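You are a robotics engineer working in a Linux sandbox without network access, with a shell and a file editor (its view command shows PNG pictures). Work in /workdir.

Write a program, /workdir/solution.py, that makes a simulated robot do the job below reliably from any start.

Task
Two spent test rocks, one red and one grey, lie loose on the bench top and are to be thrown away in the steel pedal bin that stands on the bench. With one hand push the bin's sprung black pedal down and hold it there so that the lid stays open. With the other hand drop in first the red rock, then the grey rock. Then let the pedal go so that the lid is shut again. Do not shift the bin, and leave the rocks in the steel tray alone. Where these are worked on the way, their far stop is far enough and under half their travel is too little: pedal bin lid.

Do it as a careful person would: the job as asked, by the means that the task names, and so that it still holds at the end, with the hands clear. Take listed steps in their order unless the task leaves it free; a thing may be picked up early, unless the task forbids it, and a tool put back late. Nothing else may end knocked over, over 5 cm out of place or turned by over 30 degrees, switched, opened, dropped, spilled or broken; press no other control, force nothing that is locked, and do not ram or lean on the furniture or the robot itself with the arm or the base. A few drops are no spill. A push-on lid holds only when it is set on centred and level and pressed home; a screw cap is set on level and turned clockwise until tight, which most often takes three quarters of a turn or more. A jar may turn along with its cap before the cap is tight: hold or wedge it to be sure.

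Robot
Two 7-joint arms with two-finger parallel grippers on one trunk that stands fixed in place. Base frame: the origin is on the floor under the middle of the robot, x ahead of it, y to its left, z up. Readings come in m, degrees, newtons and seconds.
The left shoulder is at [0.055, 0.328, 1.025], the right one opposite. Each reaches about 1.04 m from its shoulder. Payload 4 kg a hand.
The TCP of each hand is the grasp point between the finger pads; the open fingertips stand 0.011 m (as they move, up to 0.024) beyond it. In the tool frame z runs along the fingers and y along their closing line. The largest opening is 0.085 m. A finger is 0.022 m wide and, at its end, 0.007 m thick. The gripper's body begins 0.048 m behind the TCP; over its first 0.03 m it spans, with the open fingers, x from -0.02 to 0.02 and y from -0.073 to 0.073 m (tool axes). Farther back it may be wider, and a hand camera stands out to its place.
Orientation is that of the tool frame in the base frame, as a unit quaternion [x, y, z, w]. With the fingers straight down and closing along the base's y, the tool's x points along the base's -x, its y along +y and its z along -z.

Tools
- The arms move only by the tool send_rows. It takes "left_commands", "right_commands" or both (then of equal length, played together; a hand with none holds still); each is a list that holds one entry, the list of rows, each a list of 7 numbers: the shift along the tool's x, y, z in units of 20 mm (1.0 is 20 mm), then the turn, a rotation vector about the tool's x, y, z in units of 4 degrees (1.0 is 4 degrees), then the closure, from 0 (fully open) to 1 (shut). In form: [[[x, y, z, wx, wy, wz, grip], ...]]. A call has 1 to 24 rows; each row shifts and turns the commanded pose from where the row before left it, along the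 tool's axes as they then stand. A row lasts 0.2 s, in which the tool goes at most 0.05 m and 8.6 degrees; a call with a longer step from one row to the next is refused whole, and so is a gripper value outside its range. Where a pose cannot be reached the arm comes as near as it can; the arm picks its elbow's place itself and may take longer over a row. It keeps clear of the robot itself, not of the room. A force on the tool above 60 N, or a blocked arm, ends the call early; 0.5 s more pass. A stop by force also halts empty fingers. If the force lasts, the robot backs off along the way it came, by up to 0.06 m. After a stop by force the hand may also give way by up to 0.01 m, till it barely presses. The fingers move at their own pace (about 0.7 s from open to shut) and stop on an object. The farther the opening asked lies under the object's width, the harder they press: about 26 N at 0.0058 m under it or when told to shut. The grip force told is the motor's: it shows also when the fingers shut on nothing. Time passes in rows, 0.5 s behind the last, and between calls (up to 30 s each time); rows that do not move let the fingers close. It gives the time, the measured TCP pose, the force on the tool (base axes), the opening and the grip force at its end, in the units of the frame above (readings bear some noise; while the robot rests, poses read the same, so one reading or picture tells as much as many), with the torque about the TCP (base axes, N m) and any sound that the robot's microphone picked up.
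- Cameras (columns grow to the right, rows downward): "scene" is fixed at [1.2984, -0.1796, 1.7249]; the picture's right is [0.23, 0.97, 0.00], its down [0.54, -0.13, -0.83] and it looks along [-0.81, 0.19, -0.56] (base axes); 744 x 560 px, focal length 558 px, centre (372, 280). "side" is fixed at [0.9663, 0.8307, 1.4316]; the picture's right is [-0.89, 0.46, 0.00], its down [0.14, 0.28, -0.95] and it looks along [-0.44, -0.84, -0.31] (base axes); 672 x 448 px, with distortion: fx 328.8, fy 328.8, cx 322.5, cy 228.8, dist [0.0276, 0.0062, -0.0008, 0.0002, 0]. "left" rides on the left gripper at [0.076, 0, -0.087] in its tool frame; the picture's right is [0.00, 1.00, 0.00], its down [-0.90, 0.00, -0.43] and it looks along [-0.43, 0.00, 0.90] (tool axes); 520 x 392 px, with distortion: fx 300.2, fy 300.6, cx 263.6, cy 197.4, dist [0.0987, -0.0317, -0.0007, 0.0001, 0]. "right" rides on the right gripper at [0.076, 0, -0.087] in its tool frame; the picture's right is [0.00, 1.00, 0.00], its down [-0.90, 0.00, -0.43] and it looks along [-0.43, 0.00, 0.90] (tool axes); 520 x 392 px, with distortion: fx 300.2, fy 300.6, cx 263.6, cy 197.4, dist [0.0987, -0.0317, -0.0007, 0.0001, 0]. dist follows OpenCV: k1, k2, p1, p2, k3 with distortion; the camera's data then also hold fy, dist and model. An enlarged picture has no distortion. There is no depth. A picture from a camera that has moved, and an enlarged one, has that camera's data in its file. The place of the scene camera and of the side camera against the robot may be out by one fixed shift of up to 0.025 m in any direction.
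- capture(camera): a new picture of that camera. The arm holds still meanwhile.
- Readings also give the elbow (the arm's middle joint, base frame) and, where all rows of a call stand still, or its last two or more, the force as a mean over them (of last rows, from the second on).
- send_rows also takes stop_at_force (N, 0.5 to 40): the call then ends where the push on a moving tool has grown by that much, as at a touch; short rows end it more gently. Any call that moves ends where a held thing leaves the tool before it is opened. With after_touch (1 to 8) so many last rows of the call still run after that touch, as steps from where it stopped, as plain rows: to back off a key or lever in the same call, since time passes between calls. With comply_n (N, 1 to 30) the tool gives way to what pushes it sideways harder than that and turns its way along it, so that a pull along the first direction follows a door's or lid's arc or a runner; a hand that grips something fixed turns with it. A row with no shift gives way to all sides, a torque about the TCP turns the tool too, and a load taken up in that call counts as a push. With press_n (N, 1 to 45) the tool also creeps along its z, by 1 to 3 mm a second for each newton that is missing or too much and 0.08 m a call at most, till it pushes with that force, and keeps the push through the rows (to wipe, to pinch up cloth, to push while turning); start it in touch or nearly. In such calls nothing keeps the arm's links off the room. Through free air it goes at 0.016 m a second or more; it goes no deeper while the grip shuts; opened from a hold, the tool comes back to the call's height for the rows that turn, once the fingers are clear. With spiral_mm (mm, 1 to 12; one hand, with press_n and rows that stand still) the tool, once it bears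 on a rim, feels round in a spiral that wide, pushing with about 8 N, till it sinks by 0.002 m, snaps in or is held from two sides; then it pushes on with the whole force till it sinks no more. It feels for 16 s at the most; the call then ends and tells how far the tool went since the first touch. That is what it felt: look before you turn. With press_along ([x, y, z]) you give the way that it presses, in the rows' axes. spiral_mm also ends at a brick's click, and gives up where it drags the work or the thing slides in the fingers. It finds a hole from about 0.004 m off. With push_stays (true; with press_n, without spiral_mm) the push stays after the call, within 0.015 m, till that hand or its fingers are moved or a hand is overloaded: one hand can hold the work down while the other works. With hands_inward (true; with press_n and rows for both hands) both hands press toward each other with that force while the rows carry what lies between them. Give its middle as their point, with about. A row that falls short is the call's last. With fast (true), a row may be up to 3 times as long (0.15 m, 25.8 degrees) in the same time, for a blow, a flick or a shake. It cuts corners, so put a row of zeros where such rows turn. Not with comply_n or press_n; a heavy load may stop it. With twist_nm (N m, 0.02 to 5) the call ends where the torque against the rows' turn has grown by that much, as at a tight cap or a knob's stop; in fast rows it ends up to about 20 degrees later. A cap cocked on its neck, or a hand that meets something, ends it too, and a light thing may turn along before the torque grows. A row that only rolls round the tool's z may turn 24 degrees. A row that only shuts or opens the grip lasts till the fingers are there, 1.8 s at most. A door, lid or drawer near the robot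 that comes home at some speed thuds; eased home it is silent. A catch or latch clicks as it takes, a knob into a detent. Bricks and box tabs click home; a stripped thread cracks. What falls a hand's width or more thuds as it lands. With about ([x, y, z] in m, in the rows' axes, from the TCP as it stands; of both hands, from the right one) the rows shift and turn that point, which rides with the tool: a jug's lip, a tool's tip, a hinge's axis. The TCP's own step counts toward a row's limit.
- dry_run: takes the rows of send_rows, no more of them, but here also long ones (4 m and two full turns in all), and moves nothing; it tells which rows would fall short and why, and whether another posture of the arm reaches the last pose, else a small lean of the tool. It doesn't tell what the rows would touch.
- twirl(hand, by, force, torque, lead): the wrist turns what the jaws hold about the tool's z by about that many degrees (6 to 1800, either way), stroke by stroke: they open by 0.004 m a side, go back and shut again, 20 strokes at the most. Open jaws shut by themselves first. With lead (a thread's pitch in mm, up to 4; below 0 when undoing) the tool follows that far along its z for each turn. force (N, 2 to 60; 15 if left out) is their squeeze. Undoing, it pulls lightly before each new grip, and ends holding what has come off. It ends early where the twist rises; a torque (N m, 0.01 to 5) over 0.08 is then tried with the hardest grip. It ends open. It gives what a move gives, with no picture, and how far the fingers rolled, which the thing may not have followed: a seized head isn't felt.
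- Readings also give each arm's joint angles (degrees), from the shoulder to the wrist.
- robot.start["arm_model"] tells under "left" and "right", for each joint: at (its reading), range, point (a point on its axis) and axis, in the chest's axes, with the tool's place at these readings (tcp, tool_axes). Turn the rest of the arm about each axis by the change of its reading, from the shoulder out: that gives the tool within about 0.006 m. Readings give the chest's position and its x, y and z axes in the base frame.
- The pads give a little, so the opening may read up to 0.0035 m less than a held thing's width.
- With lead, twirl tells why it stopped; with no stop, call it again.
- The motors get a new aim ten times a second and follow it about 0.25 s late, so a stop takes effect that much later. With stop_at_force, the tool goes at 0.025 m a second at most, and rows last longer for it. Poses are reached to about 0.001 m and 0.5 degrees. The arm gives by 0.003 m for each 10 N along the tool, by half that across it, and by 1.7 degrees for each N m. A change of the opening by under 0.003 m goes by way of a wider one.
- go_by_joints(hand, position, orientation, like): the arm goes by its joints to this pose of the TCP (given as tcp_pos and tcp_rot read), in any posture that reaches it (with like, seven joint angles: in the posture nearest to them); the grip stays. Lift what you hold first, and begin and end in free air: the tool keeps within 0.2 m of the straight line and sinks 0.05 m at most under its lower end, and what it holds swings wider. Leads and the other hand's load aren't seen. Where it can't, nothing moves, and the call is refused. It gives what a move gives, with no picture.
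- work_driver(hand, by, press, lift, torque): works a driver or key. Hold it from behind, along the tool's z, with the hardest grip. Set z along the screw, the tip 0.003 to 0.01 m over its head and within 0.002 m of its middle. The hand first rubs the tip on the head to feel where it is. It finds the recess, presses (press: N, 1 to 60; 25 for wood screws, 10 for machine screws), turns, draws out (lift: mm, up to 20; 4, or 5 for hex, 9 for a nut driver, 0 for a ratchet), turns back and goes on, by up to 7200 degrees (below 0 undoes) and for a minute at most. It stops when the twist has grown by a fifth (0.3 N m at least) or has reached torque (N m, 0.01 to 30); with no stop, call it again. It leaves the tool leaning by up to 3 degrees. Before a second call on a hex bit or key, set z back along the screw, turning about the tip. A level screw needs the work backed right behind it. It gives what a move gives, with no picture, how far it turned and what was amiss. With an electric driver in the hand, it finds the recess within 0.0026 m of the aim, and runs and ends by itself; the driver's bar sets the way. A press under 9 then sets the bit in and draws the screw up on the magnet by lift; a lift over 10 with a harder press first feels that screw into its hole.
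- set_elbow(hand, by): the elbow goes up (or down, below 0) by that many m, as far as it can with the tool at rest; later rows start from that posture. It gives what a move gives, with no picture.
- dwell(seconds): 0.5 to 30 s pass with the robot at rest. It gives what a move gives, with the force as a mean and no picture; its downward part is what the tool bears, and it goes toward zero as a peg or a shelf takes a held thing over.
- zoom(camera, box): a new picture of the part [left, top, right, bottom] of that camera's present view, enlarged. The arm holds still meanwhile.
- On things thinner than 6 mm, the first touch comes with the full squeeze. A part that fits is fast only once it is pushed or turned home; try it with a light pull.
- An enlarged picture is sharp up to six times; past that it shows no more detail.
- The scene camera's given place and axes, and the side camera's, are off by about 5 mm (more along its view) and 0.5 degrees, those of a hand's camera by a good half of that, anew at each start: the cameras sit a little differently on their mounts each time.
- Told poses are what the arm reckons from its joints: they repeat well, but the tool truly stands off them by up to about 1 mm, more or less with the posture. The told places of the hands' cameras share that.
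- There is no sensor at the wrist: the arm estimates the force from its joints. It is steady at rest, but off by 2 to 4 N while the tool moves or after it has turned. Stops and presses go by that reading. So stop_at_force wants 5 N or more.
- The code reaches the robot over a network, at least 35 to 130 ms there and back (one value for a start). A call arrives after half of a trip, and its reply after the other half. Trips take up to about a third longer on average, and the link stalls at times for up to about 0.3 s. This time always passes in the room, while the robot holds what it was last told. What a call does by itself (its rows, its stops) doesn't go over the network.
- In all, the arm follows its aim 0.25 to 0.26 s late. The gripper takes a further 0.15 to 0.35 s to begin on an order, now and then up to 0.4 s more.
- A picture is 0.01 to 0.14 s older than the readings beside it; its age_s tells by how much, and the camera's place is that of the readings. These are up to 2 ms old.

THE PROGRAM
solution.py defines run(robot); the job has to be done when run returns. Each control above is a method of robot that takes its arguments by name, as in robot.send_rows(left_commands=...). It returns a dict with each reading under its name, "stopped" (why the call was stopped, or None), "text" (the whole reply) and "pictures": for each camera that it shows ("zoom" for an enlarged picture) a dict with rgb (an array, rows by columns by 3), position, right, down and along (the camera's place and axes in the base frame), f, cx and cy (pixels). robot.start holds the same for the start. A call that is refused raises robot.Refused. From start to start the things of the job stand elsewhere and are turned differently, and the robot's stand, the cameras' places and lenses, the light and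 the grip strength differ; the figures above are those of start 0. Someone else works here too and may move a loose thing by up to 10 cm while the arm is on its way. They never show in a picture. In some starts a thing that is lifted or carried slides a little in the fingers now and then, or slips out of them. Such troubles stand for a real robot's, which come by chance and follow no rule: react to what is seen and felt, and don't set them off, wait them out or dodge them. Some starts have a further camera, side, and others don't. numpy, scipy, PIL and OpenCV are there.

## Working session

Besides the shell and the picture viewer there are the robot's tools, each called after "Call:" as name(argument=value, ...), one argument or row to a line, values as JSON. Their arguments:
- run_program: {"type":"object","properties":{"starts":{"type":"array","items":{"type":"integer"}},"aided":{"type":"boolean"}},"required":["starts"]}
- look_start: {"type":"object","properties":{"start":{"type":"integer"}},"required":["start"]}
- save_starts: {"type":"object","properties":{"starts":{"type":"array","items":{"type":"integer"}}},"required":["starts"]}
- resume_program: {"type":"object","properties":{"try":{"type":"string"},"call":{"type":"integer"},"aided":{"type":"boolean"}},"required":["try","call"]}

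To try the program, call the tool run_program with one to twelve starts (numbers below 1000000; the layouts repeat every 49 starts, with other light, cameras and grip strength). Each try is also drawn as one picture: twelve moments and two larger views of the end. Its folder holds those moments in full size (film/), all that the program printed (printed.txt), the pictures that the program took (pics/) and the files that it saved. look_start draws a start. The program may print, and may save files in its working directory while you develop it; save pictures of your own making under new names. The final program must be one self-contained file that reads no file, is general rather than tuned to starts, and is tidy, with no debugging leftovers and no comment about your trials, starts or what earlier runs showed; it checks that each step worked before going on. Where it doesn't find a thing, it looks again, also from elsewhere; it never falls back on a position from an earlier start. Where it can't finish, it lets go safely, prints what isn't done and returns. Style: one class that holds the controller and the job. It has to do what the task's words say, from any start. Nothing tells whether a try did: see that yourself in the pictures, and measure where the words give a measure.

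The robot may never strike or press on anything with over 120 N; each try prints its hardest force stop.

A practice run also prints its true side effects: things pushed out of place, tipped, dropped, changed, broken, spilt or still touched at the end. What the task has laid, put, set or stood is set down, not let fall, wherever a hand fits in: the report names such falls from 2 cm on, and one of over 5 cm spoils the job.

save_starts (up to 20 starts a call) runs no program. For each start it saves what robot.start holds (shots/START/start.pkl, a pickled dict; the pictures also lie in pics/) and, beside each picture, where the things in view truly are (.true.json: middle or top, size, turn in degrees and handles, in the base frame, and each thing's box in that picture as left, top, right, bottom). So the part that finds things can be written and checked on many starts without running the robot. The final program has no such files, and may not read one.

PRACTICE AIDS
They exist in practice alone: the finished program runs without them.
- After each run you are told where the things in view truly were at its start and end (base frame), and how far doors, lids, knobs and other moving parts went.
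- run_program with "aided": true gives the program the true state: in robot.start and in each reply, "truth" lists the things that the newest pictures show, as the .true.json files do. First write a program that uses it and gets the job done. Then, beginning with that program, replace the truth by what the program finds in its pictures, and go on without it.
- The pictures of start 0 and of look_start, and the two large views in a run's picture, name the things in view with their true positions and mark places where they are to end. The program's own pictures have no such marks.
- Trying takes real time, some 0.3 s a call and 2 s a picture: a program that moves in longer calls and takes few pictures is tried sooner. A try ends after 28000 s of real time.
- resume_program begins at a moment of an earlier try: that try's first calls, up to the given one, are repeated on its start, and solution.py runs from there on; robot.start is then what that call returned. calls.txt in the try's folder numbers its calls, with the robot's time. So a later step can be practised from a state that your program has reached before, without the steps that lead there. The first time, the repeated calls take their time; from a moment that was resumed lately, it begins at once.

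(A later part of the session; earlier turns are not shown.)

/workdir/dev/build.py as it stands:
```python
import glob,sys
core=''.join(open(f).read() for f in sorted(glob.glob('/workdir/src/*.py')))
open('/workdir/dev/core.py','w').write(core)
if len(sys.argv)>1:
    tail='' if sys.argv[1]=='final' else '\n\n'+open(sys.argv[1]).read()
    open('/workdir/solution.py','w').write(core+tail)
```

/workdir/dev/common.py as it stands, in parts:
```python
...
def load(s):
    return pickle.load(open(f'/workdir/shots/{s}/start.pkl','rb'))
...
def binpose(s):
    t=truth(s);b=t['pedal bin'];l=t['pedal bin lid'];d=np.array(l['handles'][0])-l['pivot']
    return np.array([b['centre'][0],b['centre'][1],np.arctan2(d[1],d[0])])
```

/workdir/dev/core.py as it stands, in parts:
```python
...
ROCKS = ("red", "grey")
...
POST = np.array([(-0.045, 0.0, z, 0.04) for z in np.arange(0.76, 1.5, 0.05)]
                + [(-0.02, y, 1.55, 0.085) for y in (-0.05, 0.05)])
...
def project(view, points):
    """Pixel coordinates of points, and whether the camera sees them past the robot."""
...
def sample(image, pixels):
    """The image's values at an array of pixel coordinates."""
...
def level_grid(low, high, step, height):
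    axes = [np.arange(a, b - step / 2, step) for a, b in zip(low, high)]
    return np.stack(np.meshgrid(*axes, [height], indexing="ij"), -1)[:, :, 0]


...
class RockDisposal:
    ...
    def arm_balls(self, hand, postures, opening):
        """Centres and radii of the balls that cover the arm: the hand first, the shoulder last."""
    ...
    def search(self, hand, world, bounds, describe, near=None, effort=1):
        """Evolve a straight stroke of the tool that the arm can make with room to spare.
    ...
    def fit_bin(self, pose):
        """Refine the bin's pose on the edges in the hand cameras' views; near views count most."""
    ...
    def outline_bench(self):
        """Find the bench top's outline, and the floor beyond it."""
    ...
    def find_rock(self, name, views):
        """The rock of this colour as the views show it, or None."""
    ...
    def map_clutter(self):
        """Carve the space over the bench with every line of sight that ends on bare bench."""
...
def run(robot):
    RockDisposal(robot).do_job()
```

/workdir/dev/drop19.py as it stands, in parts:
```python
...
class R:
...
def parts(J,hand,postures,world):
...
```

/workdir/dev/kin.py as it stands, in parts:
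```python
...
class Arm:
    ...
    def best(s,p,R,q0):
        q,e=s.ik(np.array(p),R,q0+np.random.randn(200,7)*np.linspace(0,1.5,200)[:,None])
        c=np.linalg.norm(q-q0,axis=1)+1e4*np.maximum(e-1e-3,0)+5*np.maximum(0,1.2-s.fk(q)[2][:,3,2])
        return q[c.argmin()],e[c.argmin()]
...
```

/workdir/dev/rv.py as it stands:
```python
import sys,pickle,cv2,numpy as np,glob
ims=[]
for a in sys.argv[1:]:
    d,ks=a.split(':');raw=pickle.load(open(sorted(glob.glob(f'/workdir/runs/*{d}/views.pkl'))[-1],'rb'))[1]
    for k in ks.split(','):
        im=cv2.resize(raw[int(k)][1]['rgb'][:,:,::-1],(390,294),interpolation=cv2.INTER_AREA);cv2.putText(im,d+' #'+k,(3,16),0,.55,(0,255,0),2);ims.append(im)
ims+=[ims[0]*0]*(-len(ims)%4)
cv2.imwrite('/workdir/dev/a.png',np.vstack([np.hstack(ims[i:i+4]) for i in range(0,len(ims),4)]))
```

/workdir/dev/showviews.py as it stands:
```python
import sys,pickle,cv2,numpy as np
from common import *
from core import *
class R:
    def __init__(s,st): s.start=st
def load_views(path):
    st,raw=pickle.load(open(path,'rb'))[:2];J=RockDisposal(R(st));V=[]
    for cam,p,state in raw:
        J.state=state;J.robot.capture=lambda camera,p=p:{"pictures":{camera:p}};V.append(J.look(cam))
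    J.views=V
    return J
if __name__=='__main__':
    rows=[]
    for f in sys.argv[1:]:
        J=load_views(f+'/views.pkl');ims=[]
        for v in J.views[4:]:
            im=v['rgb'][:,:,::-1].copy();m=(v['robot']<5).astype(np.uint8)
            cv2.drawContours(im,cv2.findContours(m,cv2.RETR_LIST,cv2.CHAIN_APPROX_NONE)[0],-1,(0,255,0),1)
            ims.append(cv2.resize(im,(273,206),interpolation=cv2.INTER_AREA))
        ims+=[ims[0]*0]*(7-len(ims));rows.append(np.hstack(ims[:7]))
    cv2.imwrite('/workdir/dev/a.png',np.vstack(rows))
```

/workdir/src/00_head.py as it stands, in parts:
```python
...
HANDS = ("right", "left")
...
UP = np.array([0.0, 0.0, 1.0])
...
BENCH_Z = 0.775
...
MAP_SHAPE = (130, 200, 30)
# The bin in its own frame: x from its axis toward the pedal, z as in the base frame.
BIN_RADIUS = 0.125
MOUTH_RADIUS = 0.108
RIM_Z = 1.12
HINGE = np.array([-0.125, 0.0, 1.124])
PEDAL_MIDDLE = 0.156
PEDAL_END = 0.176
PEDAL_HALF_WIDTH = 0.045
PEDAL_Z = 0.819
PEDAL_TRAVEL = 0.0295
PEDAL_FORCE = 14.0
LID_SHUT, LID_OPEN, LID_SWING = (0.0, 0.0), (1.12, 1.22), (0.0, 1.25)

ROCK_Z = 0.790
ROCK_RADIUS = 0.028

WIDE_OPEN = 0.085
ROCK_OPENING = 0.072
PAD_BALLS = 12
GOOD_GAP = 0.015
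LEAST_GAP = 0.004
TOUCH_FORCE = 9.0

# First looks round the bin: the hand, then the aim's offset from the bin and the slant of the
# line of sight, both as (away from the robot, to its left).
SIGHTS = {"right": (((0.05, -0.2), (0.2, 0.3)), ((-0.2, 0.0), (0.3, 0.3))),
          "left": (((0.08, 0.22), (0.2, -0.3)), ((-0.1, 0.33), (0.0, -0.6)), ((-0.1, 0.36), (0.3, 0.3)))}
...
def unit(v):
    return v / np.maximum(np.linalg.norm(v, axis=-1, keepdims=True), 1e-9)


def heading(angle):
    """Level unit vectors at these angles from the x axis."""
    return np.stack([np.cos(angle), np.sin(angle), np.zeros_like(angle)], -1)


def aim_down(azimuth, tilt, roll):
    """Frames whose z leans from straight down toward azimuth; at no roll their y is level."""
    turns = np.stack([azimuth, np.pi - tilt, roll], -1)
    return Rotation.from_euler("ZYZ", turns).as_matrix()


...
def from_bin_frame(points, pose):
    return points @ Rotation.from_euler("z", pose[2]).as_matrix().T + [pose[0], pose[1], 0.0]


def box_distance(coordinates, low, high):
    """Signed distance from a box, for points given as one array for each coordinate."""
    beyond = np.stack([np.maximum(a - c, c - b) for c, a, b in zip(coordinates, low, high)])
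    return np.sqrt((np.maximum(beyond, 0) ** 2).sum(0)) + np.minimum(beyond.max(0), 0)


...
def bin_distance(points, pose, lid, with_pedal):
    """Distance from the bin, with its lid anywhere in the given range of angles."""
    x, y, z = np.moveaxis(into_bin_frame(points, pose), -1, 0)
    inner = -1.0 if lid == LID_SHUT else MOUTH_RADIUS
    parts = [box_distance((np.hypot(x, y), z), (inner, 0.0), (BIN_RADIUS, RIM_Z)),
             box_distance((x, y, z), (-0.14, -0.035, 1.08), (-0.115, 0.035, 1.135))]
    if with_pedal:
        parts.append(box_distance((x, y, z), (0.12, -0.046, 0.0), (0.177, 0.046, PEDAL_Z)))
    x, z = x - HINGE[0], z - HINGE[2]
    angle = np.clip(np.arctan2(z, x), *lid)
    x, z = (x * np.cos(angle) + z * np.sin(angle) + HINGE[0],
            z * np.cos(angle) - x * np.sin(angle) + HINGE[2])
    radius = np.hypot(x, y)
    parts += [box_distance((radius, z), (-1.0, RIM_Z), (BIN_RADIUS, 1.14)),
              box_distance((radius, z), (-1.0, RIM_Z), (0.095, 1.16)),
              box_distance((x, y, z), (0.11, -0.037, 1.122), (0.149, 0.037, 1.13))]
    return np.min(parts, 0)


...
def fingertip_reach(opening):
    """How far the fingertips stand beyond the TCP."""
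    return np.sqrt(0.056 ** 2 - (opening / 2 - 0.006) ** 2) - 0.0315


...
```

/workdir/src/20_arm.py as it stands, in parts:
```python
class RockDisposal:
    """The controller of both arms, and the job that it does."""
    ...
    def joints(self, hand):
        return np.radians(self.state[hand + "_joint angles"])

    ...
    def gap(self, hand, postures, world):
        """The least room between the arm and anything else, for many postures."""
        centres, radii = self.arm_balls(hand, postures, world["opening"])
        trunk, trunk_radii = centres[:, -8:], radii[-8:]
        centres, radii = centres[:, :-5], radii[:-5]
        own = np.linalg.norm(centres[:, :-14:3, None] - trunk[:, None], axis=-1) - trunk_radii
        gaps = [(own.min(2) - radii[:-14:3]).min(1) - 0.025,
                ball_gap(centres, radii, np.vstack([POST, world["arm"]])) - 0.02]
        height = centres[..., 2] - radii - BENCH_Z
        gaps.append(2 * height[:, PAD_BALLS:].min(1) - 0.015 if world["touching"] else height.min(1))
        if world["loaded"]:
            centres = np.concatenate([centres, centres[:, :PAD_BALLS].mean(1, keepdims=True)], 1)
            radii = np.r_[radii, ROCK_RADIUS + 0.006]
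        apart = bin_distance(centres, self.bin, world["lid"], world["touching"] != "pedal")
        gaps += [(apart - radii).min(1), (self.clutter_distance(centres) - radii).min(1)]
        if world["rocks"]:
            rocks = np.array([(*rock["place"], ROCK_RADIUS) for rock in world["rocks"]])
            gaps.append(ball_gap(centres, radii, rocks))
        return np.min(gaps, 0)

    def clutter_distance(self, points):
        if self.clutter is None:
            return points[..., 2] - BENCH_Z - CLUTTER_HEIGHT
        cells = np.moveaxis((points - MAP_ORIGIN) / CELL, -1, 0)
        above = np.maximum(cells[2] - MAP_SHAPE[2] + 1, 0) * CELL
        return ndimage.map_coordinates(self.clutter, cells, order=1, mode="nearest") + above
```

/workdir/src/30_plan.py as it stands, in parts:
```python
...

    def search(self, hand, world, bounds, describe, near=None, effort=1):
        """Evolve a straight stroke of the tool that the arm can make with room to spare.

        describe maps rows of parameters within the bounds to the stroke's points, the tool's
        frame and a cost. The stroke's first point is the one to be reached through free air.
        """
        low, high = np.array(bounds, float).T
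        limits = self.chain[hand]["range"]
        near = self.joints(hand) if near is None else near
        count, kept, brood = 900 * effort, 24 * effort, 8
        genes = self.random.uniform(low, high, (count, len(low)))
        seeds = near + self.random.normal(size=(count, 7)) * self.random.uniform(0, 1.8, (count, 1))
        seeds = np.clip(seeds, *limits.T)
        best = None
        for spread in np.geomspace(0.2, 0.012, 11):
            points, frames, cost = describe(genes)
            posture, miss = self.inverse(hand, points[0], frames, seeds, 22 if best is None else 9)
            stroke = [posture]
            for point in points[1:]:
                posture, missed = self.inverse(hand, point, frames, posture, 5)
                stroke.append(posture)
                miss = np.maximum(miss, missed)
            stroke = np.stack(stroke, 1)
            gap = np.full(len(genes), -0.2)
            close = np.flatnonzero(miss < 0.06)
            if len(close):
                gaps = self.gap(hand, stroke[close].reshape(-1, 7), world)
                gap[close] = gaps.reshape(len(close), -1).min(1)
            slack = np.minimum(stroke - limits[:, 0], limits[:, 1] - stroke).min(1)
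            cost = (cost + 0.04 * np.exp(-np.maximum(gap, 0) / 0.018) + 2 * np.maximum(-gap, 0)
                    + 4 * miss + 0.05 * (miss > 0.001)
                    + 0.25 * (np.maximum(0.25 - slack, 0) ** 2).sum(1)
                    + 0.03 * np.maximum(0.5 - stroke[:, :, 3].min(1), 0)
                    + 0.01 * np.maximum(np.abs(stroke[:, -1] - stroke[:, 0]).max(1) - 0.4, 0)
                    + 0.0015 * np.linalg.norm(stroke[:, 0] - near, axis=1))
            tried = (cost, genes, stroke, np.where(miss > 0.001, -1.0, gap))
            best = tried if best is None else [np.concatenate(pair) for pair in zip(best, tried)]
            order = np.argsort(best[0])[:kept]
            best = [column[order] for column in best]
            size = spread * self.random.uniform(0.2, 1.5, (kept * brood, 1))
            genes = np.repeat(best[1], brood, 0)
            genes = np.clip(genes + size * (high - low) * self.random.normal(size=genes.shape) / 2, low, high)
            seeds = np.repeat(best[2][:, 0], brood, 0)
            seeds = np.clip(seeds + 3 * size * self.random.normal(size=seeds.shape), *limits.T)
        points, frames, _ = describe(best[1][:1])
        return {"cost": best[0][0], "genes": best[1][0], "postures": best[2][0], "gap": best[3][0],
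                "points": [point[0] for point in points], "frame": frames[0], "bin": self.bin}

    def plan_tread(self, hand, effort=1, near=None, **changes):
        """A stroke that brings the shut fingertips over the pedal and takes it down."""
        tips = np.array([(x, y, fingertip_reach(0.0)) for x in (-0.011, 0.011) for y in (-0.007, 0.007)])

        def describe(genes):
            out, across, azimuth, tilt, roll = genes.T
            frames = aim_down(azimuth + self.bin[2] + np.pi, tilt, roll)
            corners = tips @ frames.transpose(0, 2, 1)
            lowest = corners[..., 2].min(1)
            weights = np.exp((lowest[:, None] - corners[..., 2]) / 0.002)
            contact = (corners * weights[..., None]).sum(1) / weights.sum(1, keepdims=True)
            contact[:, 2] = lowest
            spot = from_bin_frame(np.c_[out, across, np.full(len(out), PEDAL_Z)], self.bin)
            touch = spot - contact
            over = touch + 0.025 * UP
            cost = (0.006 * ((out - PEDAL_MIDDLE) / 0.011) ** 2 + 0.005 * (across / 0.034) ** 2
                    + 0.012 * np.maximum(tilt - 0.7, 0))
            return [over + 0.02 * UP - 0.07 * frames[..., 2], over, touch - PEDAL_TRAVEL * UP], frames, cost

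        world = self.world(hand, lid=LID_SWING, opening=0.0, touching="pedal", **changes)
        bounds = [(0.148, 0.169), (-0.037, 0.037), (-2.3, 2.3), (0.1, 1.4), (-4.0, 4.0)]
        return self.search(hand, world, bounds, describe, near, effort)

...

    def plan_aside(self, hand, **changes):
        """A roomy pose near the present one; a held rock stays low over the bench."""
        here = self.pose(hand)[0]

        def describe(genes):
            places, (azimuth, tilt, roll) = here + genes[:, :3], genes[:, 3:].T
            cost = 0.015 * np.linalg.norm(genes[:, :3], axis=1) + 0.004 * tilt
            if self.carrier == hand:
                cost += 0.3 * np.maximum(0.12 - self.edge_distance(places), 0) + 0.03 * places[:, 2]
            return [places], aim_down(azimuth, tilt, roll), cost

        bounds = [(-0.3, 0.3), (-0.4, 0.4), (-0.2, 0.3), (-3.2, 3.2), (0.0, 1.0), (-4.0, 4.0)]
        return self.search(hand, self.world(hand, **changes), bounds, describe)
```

View /workdir/dev/a.png

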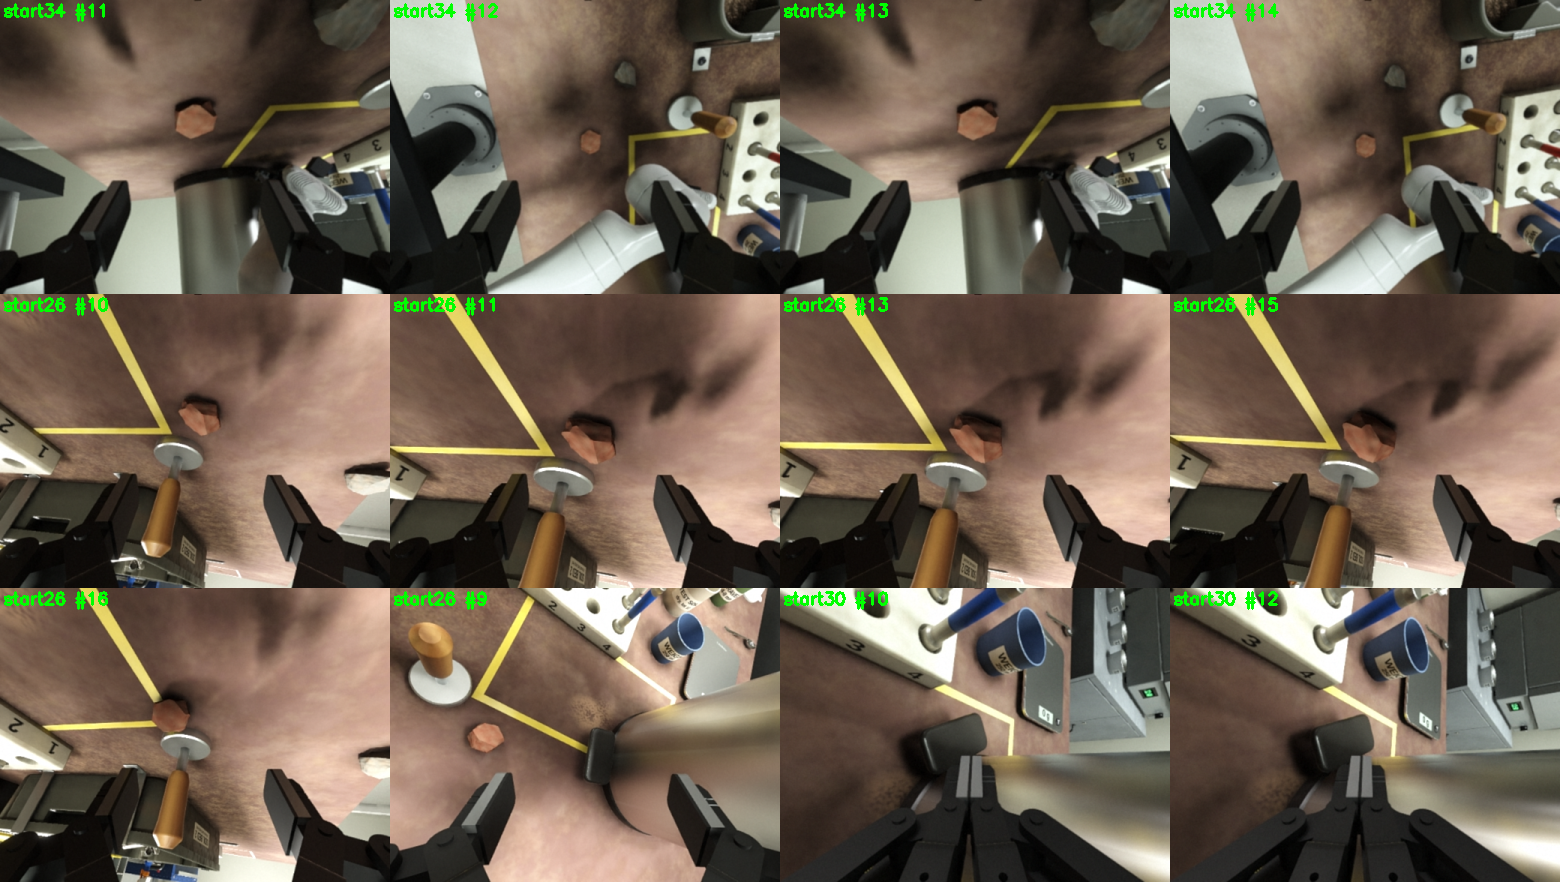

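```bash
cd /workdir && for s in 4 12 23 24 25 29; do echo $s $(grep -B1 mouth_dark runs/010_start$s/log.txt | grep look | awk '{print $4 $5}' | tr '\n' ' '); done; cd dev; python3 - <<'E'
import re,subprocess
a=[]
for s in (4,12,23,24,25,30):
    L=open(f'/workdir/runs/010_start{s}/log.txt').read().split('\n')
    ks=[re.search('#(\d+)',L[i-1]).group(1) for i,l in enumerate(L) if 'mouth_dark' in l][:2]
    a.append(f'start{s}:'+','.join(ks))
subprocess.run(['python3','rv.py']+a)
E
```

```text
4 left#13 left#16 scene#17 right#18
12 left#13 left#16 scene#17 right#18
23 left#13 left#16 scene#17 right#18
24 left#13 left#16 scene#17 right#18
25 left#13 left#16 scene#17 right#18
29 left#13 left#16 scene#17 right#18<stdin>:5: SyntaxWarning: invalid escape sequence '\d'
```

View /workdir/dev/a.png

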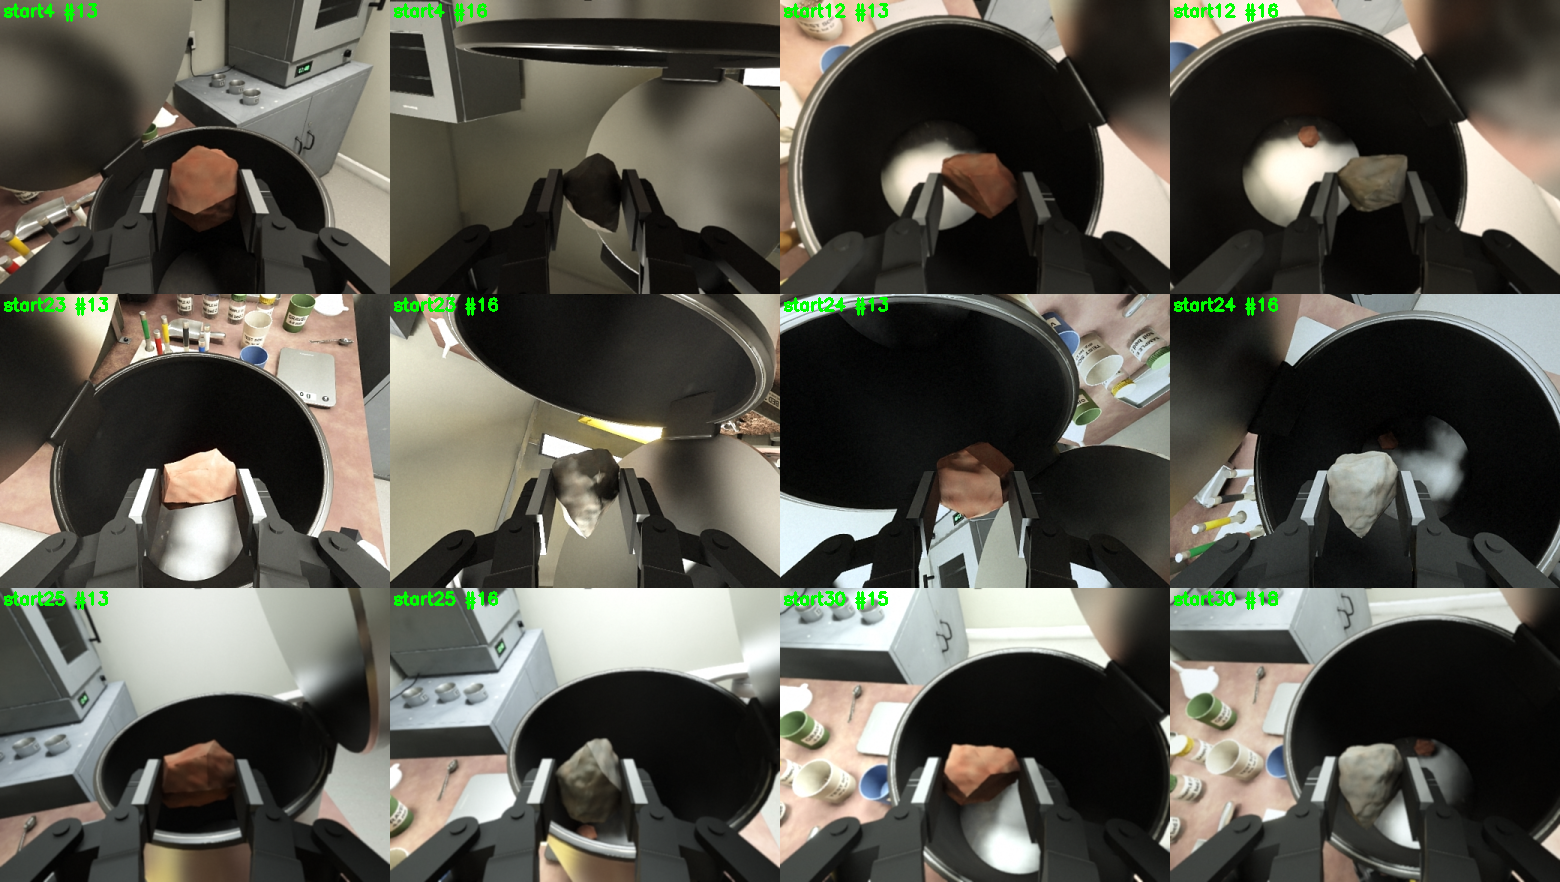

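```bash
cd /workdir && cp -r src src_v1 && python3 - <<'E'
import re
def sub(f,a,b):
    s=open(f).read();assert s.count(a)==1,(f,a,s.count(a));open(f,'w').write(s.replace(a,b))
H='src/00_head.py'
sub(H,'''BIN_RADIUS = 0.125
MOUTH_RADIUS = 0.108
RIM_Z = 1.12
''','''BIN_RADIUS = 0.125
WALL_RADIUS = 0.122
MOUTH_RADIUS = 0.108
FOOT_Z = 0.8
RIM_Z = 1.12
''')
sub(H,'(0.0, 0.0), (1.12, 1.22), (0.0, 1.25)','(0.0, 0.0), (1.15, 1.21), (0.0, 1.25)')
sub(H,'''ROCK_RADIUS = 0.028
''','''ROCK_RADIUS = 0.028
FIRM_WIDTH = {"red": 0.037, "grey": 0.032}  # a narrower hold has only caught a corner
''')
sub(H,'''ROCK_OPENING = 0.072
PAD_BALLS = 12
GOOD_GAP = 0.015
LEAST_GAP = 0.004
''','''ROCK_OPENING = 0.072
DROP_OPENING = 0.06
PAD_BALLS = 12

# Room round the arm's model, which is a little fatter than the arm.
GOOD_GAP = 0.015
FAIR_GAP = 0.005
LEAST_GAP = -0.005
''')
sub(H,'''    parts = [box_distance((np.hypot(x, y), z), (inner, 0.0), (BIN_RADIUS, RIM_Z)),
             box_distance((x, y, z), (-0.14, -0.035, 1.08), (-0.115, 0.035, 1.135))]
''','''    parts = [box_distance((np.hypot(x, y), z), (inner, low), (outer, high)) for outer, low, high
             in ((BIN_RADIUS, 0.0, FOOT_Z), (WALL_RADIUS, 0.0, RIM_Z), (BIN_RADIUS, 1.106, RIM_Z))]
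    parts.append(box_distance((x, y, z), (-0.14, -0.035, 1.08), (-0.115, 0.035, 1.135)))
''')
A='src/20_arm.py'
sub(A,'''        gaps.append(2 * height[:, PAD_BALLS:].min(1) - 0.015 if world["touching"] else height.min(1))
''','''        gaps.append(2 * height[:, PAD_BALLS:].min(1) - 0.012 if world["touching"] else height.min(1))
''')
sub(A,'ROCK_RADIUS + 0.006]','ROCK_RADIUS + 0.003]')
sub(A,'''        apart = bin_distance(centres, self.bin, world["lid"], world["touching"] != "pedal")
        gaps += [(apart - radii).min(1), (self.clutter_distance(centres) - radii).min(1)]
''','''        apart = bin_distance(centres, self.bin, world["lid"], world["touching"] != "pedal") - radii
        gaps += [apart.min(1) + 0.3 * np.minimum(apart + 0.005, 0).sum(1),
                 (self.clutter_distance(centres) - radii).min(1)]
''')
P='src/30_plan.py'
sub(P,'''                gaps = self.gap(hand, stroke[close].reshape(-1, 7), world)
                gap[close] = gaps.reshape(len(close), -1).min(1)
''','''                gaps = self.gap(hand, stroke[close].reshape(-1, 7), world).reshape(len(close), -1)
                gap[close] = np.minimum(gaps.min(1), 0.75 * gaps[:, 0] + 1.6 * LEAST_GAP)
''')
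s=open(P).read()
a=s.index('    def plan_tread');b=s.index('    def plan_aside')
s=s[:a]+'''    def plan_tread(self, hand, opening, effort=1, **changes):
        """A stroke that brings the lowest fingertip over the pedal and takes it down."""
        tips = np.array([(x, side * (opening / 2 + 0.007), fingertip_reach(opening))
                         for x in (-0.011, 0.011) for side in (-1, 1)])

        def describe(genes):
            out, across, azimuth, tilt, roll = genes.T
            frames = aim_down(azimuth + self.bin[2] + np.pi, tilt, roll)
            corners = tips @ frames.transpose(0, 2, 1)
            lowest = corners[..., 2].min(1)
            weights = np.exp((lowest[:, None] - corners[..., 2]) / 0.002)
            contact = (corners * weights[..., None]).sum(1) / weights.sum(1, keepdims=True)
            contact[:, 2] = lowest
            spot = from_bin_frame(np.c_[out, across, np.full(len(out), PEDAL_Z)], self.bin)
            touch = spot - contact
            over = touch + 0.025 * UP
            cost = (0.006 * ((out - PEDAL_MIDDLE) / 0.011) ** 2 + 0.005 * (across / 0.034) ** 2
                    + 0.012 * np.maximum(tilt - 0.7, 0)
                    + (opening > 0) * (0.01 + 0.2 * np.maximum(0.3 - np.abs(frames[:, 2, 1]), 0)))
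            return [over + 0.02 * UP - 0.07 * frames[..., 2], over, touch - PEDAL_TRAVEL * UP], frames, cost

        world = self.world(hand, lid=LID_SWING, opening=opening, touching="pedal", **changes)
        bounds = [(0.148, 0.169), (-0.037, 0.037), (-2.5, 2.5), (0.1, 1.4), (-4.0, 4.0)]
        return self.search(hand, world, bounds, describe, effort)

    def plan_pick(self, hand, rock, effort=1, **changes):
        """A stroke that takes the open fingers down round the rock, across a narrow part of it."""
        def describe(genes):
            closing, lean, roll = genes.T
            frames = aim_down(closing - np.pi / 2, lean, 0 * lean) @ Rotation.from_rotvec(
                roll[:, None] * [1.0, 0.0, 0.0]).as_matrix()
            along = frames[..., 2]
            overhang = 0.011 * np.abs(frames[:, 2, 0]) + 0.027 * np.abs(frames[:, 2, 1])
            beyond = np.minimum((ROCK_Z - BENCH_Z - 0.001 - overhang) / -along[:, 2], 0.012)
            grasp = rock["place"] + (beyond[:, None] - fingertip_reach(0.04)) * along
            turns = np.linspace(0, np.pi, len(rock["hold"]), endpoint=False)
            cost = (np.interp(closing, turns, rock["hold"], period=np.pi)
                    + 0.02 * lean ** 2 + 0.008 * np.maximum(lean, 0) + 0.5 * roll ** 2)
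            return [grasp - 0.11 * along, grasp - 0.05 * along, grasp], frames, cost

        world = self.world(hand, opening=ROCK_OPENING, loaded=False, touching="rock", **changes)
        world["rocks"] = [other for other in world["rocks"] if other is not rock]
        return self.search(hand, world, [(-4.0, 4.0), (-0.95, 0.95), (-0.12, 0.12)], describe, effort)

    def plan_drop(self, hand, effort=1, **changes):
        """A stroke that takes the held rock into the open bin's mouth."""
        def describe(genes):
            x, y, depth, azimuth, tilt, roll, steep, swerve = genes.T
            frames = aim_down(azimuth, tilt, roll)
            inside = np.c_[self.bin[0] + x, self.bin[1] + y, RIM_Z - depth] - 0.012 * frames[..., 2]
            back = unit(steep[:, None] * UP + swerve[:, None] * heading(azimuth + np.pi / 2) - frames[..., 2])
            cost = (0.15 * (0.05 - depth) + 0.004 * tilt + 0.2 * np.maximum(np.abs(frames[:, 2, 1]) - 0.4, 0)
                    + np.interp(np.hypot(x, y), (0.045, 0.078, 0.12), (0.0, 0.008, 0.12)))
            length = np.clip((depth + 0.06) / np.maximum(back[:, 2], 0.01), 0.06, 0.12)[:, None]
            return [inside + share * length * back for share in (1, 0.75, 0.5, 0.25, 0)], frames, cost

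        world = self.world(hand, lid=LID_OPEN, opening=DROP_OPENING, loaded=True, **changes)
        bounds = [(-0.08, 0.08), (-0.08, 0.08), (-0.07, 0.05), (-3.2, 3.2), (0.0, 1.9), (-4.0, 4.0),
                  (0.0, 1.0), (-0.7, 0.7)]
        return self.search(hand, world, bounds, describe, effort)

'''+s[b:]
s=s.replace('def search(self, hand, world, bounds, describe, near=None, effort=1):','def search(self, hand, world, bounds, describe, effort=1):')
s=s.replace('        near = self.joints(hand) if near is None else near\n','        near = self.joints(hand)\n')
s=s.replace('"frame": frames[0], "bin": self.bin}','"opening": world["opening"], "bin": self.bin}').replace('points, frames, _ = describe(best[1][:1])','points, _, _ = describe(best[1][:1])')
open(P,'w').write(s)
E
cd dev && python3 build.py && cat > t35.py <<'E'
from drop19 import *
for s in map(int,sys.argv[1:]):
    J=RockDisposal(R(load(s)));J.bin=binpose(s);J.clutter=np.full(MAP_SHAPE,.3);none=np.zeros((0,4))
    for h in HANDS:
      for op in (0.,.085):
        for eff in (2,4):
            p=J.plan_tread(h,op,eff,arm=none,rocks=[]);w=J.world(h,lid=LID_SWING,opening=op,touching='pedal',arm=none,rocks=[])
            print(s,h,op,'gap %.4f cost %.3f'%(p['gap'],p['cost']),J.gap(h,p['postures'],w).round(4),p['genes'].round(3),np.degrees(p['postures'][-1]).round())
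        if p['gap']>-.02 and p['gap']<.01: print(parts(J,h,p['postures'],w))
    for k in range(4):
        p=J.plan_drop('left',2,arm=none);print('drop gap %.4f cost %.3f'%(p['gap'],p['cost']),p['genes'].round(3),np.degrees(p['postures'][-1]).round())
E
export OMP_NUM_THREADS=1 OPENBLAS_NUM_THREADS=1; time python3 t35.py 35 19
```

```text
35 right 0.0 gap -0.0154 cost 0.102 [ 0.0131 -0.015  -0.0154] [ 0.148 -0.037 -2.12   1.21  -2.069] [ -4. 103. 146.  16. 144.  78.  25.]
35 right 0.0 gap -0.0115 cost 0.091 [ 0.0083 -0.0115 -0.0115] [ 0.161 -0.037 -2.157  1.17  -2.187] [  -9.  104. -161.   14.   97.   69.   26.]
  ball 18 [-0.044, -0.008, -0.095, 0.018] step 2 d -0.0092 at [0.069, -0.111, 0.83]
  ball 14 [0.0, -0.052, -0.066, 0.016] step 2 d -0.0085 at [0.106, -0.075, 0.875]
  ball 19 [-0.044, -0.008, -0.113, 0.018] step 2 d -0.0015 at [0.06, -0.125, 0.837]
  ball 13 [0.0, -0.038, -0.046, 0.016] step 2 d -0.0001 at [0.12, -0.068, 0.857]
  ball 17 [0.0, -0.021, -0.088, 0.028] step 2 d 0.0012 at [0.104, -0.11, 0.86]
  bench ball 22 0.0057 ; arm 0.2885
35 right 0.085 gap -0.0094 cost 0.096 [-0.0019 -0.0074 -0.0074] [ 0.164 -0.036 -2.261  1.134 -0.881] [ -9.  90. -32.  14. -35.  56. -41.]
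35 right 0.085 gap -0.0054 cost 0.093 [ 0.0034 -0.0039 -0.0039] [ 0.168 -0.037 -2.254  1.266 -0.902] [-12.  94. -51.  14. -25.  56. -34.]
  ball 26 [-0.044, 0.008, -0.095, 0.018] step 2 d -0.0039 at [0.103, -0.089, 0.885]
  ball 20 [0.0, 0.064, -0.04, 0.016] step 2 d -0.0024 at [0.123, -0.065, 0.8]
  ball 27 [-0.044, 0.008, -0.113, 0.018] step 2 d -0.0024 at [0.092, -0.102, 0.89]
  ball 21 [0.0, 0.062, -0.064, 0.016] step 2 d -0.0009 at [0.109, -0.083, 0.809]
  ball 22 [0.0, 0.06, -0.088, 0.016] step 2 d 0.0014 at [0.096, -0.101, 0.818]
  bench ball 20 0.0095 ; arm 0.2913
35 left 0.0 gap 0.0053 cost 0.050 [0.0278 0.0053 0.0053] [0.158 0.037 1.983 1.094 2.057] [-160.  -90. -125.   21.   58.  -57. -156.]
35 left 0.0 gap 0.0067 cost 0.050 [0.0291 0.0067 0.0067] [0.159 0.037 1.974 1.09  2.068] [-163.  -89. -136.   18.   70.  -54. -156.]
  ball 22 [0.0, 0.052, -0.066, 0.016] step 1 d 0.0067 at [0.121, 0.079, 0.936]
  ball 26 [-0.044, 0.008, -0.095, 0.018] step 1 d 0.0074 at [0.084, 0.121, 0.897]
  ball 21 [0.0, 0.038, -0.046, 0.016] step 1 d 0.0118 at [0.132, 0.071, 0.916]
  ball 27 [-0.044, 0.008, -0.113, 0.018] step 1 d 0.0165 at [0.078, 0.136, 0.905]
  ball 18 [-0.044, -0.008, -0.095, 0.018] step 1 d 0.0173 at [0.089, 0.13, 0.884]
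  bench ball 14 0.0098 ; arm 0.2425
35 left 0.085 gap 0.0043 cost 0.069 [0.0217 0.0053 0.0043] [0.165 0.037 2.076 1.243 0.953] [-159.  -92. -116.   20. -141.   51.  -36.]
35 left 0.085 gap 0.0049 cost 0.069 [0.0205 0.0049 0.0049] [0.168 0.037 2.108 1.245 0.948] [-162.  -88. -151.   24. -113.   44.  -28.]
  ball 12 [0.0, -0.064, -0.04, 0.016] step 2 d 0.0049 at [0.127, 0.071, 0.801]
  ball 18 [-0.044, -0.008, -0.095, 0.018] step 1 d 0.0049 at [0.11, 0.095, 0.94]
  ball 19 [-0.044, -0.008, -0.113, 0.018] step 1 d 0.0088 at [0.101, 0.109, 0.946]
  ball 13 [0.0, -0.062, -0.064, 0.016] step 2 d 0.0091 at [0.117, 0.091, 0.81]
  ball 15 [0.0, -0.048, -0.036, 0.019] step 2 d 0.0134 at [0.139, 0.069, 0.811]
  bench ball 12 0.0097 ; arm 0.2432
drop gap 0.0245 cost 0.033 [ 0.027  0.04  -0.038 -1.17   1.166  0.375  0.317  0.652] [  -5.   61.  -74.   47.   20.   41. -117.]
drop gap 0.0167 cost 0.032 [ 0.039  0.031 -0.    -1.109  1.015  0.367  0.95   0.623] [-155.  -51. -154.   41.  -72.   62.  -90.]
drop gap 0.0242 cost 0.031 [ 0.014  0.039 -0.03  -1.325  1.206  0.246  0.701  0.687] [-150.  -62. -108.   41. -127.   89.  -87.]
drop gap 0.0171 cost 0.031 [ 3.300e-02  3.000e-02 -1.000e-03 -1.152e+00  1.018e+00  3.380e-01
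  6.040e-01  5.130e-01] [-150.  -55. -130.   39.  -94.   73.  -90.]
19 right 0.0 gap 0.0285 cost 0.017 [0.054  0.0288 0.0285] [ 0.161 -0.025 -1.404  0.853  1.28 ] [ -34.   68.  -20.   58.  -37.   55. -149.]
19 right 0.0 gap 0.0258 cost 0.017 [0.0472 0.0259 0.0258] [ 0.161  0.002 -1.275  0.754 -1.742] [-39.  87. -80.  41.  40.  67. -10.]
19 right 0.085 gap 0.0219 cost 0.029 [0.0431 0.0219 0.0219] [ 0.163 -0.015 -1.356  0.72  -0.525] [-30.  78. -42.  34.   0.  64. -70.]
19 right 0.085 gap 0.0215 cost 0.029 [0.0445 0.0215 0.0215] [ 0.161 -0.013 -1.34   0.781 -0.459] [-31.  78. -37.  33.  -9.  65. -68.]
19 left 0.0 gap -1.0000 cost 0.935 [0.0663 0.1488 0.0944] [0.153 0.019 2.5   1.223 0.856] [-159.  -91.  -56.    4.  170.   39.  -49.]
19 left 0.0 gap -1.0000 cost 0.826 [-0.0951 -0.0336 -0.0372] [ 0.15  -0.025  2.5    1.201 -1.897] [-152.  -86.  -35.    4.  -38.  -29.  -18.]
19 left 0.085 gap -1.0000 cost 0.790 [-0.0946  0.0117  0.0305] [ 1.530e-01  2.000e-03  2.500e+00  1.297e+00 -4.620e-01] [-154.  -88.  -45.    4.  143.   29. -109.]
19 left 0.085 gap -1.0000 cost 0.790 [-0.089  -0.0193 -0.0016] [ 1.550e-01  2.000e-03 -2.500e+00  1.232e+00 -2.839e+00] [  63.   87. -142.    4. -140.   29.  -78.]
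drop gap 0.0003 cost 0.078 [ 0.057  0.053 -0.052 -1.502  1.9    3.221  0.038 -0.299] [-146.  -88.  -81.   33.  -25.  -83.  -90.]
drop gap 0.0029 cost 0.067 [-0.054 -0.053 -0.043 -0.062  1.819 -3.268  0.495 -0.636] [-101.  -74. -131.   38.   69.   53. -121.]
drop gap 0.0014 cost 0.070 [ 0.054  0.054 -0.033 -1.508  1.677  3.245  0.127 -0.059] [-151.  -71. -133.   35.   39.  -83.  -77.]
drop gap 0.0002 cost 0.075 [-0.071 -0.031 -0.04   0.085  1.781  2.871  0.332 -0.155] [  60.   87.  -99.   29. -161.   92.  -98.]
real	0m30.698s
user	0m28.436s
sys	0m1.331s
```

```bash
cd /workdir/dev && cat > hmap.py <<'E'
from showviews import *
from drop19 import parts
import glob,re
def surveyed(d):
    J=load_views(d+'/views.pkl');s=int(d.split('start')[1])%49
    n=len(J.views)
    try:
        L=open(d+'/log.txt').read().split(' survey  ->')[0];n=len(re.findall(r'look \w+ #',L))
    except Exception: pass
    J.all=J.views;J.views=[v for v in J.views[:n] if v['camera'] in HANDS]
    J.state=pickle.load(open(d+'/views.pkl','rb'))[1][0][2]
    J.bin=J.fit_bin(binpose(s));J.outline_bench()
    J.rocks={n:r for n in ROCKS if (r:=J.find_rock(n,J.views))}
    J.map_clutter();return J
def draw(J,plans=(),box=(.55,1.1,-.5,.35),k=12):
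    im=cv2.applyColorMap((J.height*15).astype(np.uint8),cv2.COLORMAP_JET);im[J.height==0]=255;im[(J.height==0)&(J.inland<0)]=190
    im=cv2.resize(im,None,fx=k,fy=k,interpolation=0);c=lambda p:(int((p[1]+1.055)*100*k),int((p[0]+.005)*100*k))
    cv2.circle(im,c(J.bin),int(12.5*k),(0,0,0));cv2.polylines(im,[np.array([c(from_bin_frame(np.array([x,y,0]),J.bin)) for x,y in((.128,-.045),(.176,-.045),(.176,.045),(.128,.045))])],True,(0,0,0),2)
    for r in J.rocks.values(): cv2.circle(im,c(r['place']),int(2.4*k),(0,0,255),2)
    for h,p in plans:
        C,R=J.arm_balls(h,p['postures'][-1:],p['opening']);d=J.clutter_distance(C[0])-R
        for q,r,e in zip(C[0],R,d): cv2.circle(im,c(q),int(r*100*k),(255,0,255) if e<.008 else (0,120,0),1)
    a,b=c((box[0],box[2])),c((box[1],box[3]))
    return im[a[1]:b[1],a[0]:b[0]]
if __name__=='__main__':
    ims=[]
    for d in sys.argv[1:]:
        J=surveyed(d);P=[]
        for h in HANDS:
            ps=[J.plan_tread(h,op,3,arm=POST,rocks=[]) for op in(0.,.085)]
            for p in ps: print(d,h,p['opening'],'gap %.4f cost %.3f'%(p['gap'],p['cost']),p['genes'].round(3))
            p=min(ps,key=lambda p:p['cost'])
            if p['gap']>-.1: P.append((h,p))
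        ims.append(draw(J,P,k=9))
    cv2.imwrite('a.png',np.hstack(ims))
E
export OMP_NUM_THREADS=1 OPENBLAS_NUM_THREADS=1; time python3 hmap.py ../runs/010_start35 ../runs/010_start30
```

```text
../runs/010_start35 right 0.0 gap -0.0121 cost 0.090 [ 0.157 -0.037 -2.143  1.207 -2.137]
../runs/010_start35 right 0.085 gap -0.0139 cost 0.098 [ 0.162 -0.037 -2.301  1.135 -0.861]
../runs/010_start35 left 0.0 gap -0.0157 cost 0.087 [0.155 0.034 2.087 0.958 2.192]
../runs/010_start35 left 0.085 gap -0.0138 cost 0.094 [0.154 0.033 2.192 1.059 0.778]
../runs/010_start30 right 0.0 gap 0.0114 cost 0.037 [0.159 0.037 1.918 1.053 2.005]
../runs/010_start30 right 0.085 gap -0.0008 cost 0.068 [0.159 0.036 2.084 1.073 0.908]
../runs/010_start30 left 0.0 gap 0.0186 cost 0.026 [ 0.154  0.037  1.592  0.855 -1.217]
../runs/010_start30 left 0.085 gap 0.0047 cost 0.057 [0.156 0.036 1.725 1.141 1.333]
real	0m22.570s
user	0m21.265s
sys	0m0.672s
```

View /workdir/dev/a.png

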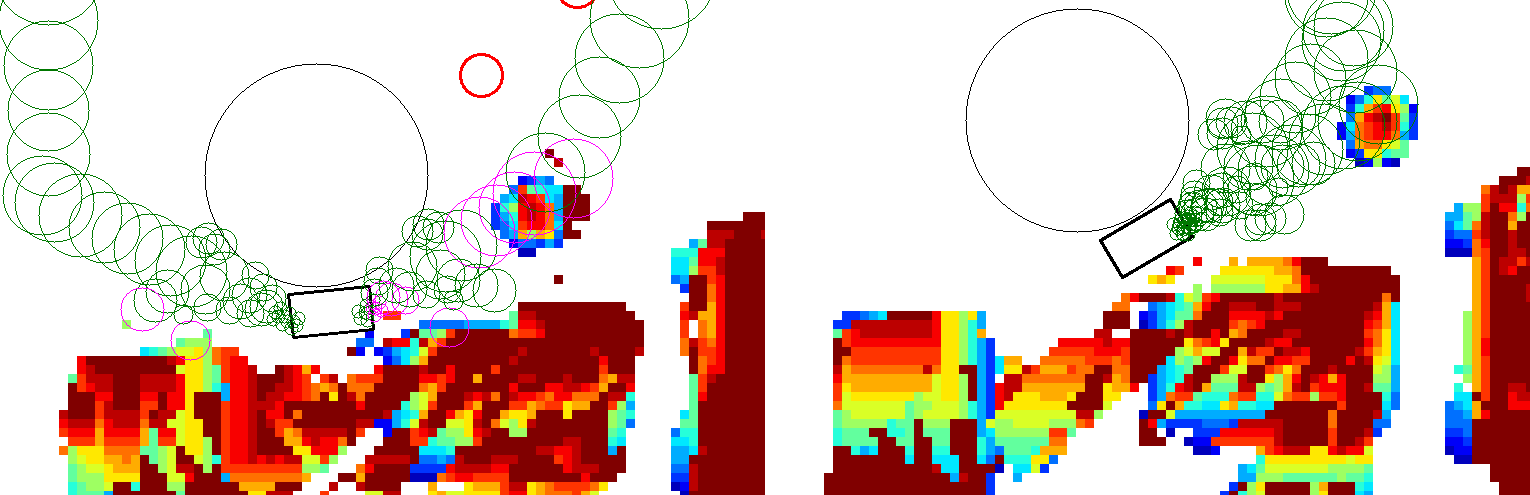

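```bash
cd /workdir/dev && cat > true35.py <<'E'
from hmap import *
J=surveyed('../runs/010_start35')
# rectified views
for z,name in((.775,'a'),):
    ims=[]
    for v in (J.views[0],J.views[2],J.views[5]):
        g=level_grid((.65,-.45),(1.1,.25),.00125,z);px,seen=project(v,g);im=sample(v['rgb'],px)[:,:,::-1].copy();im[~seen]//=3
        for x in np.arange(.7,1.1,.1): cv2.line(im,(0,int((x-.65)/.00125)),(560,int((x-.65)/.00125)),(0,255,0),1)
        for y in np.arange(-.4,.25,.1): cv2.line(im,(int((y+.45)/.00125),0),(int((y+.45)/.00125),400),(0,255,0),1)
        ims.append(im)
    cv2.imwrite('a.png',np.hstack(ims))
E
python3 true35.py
```

```text
(no output)
```

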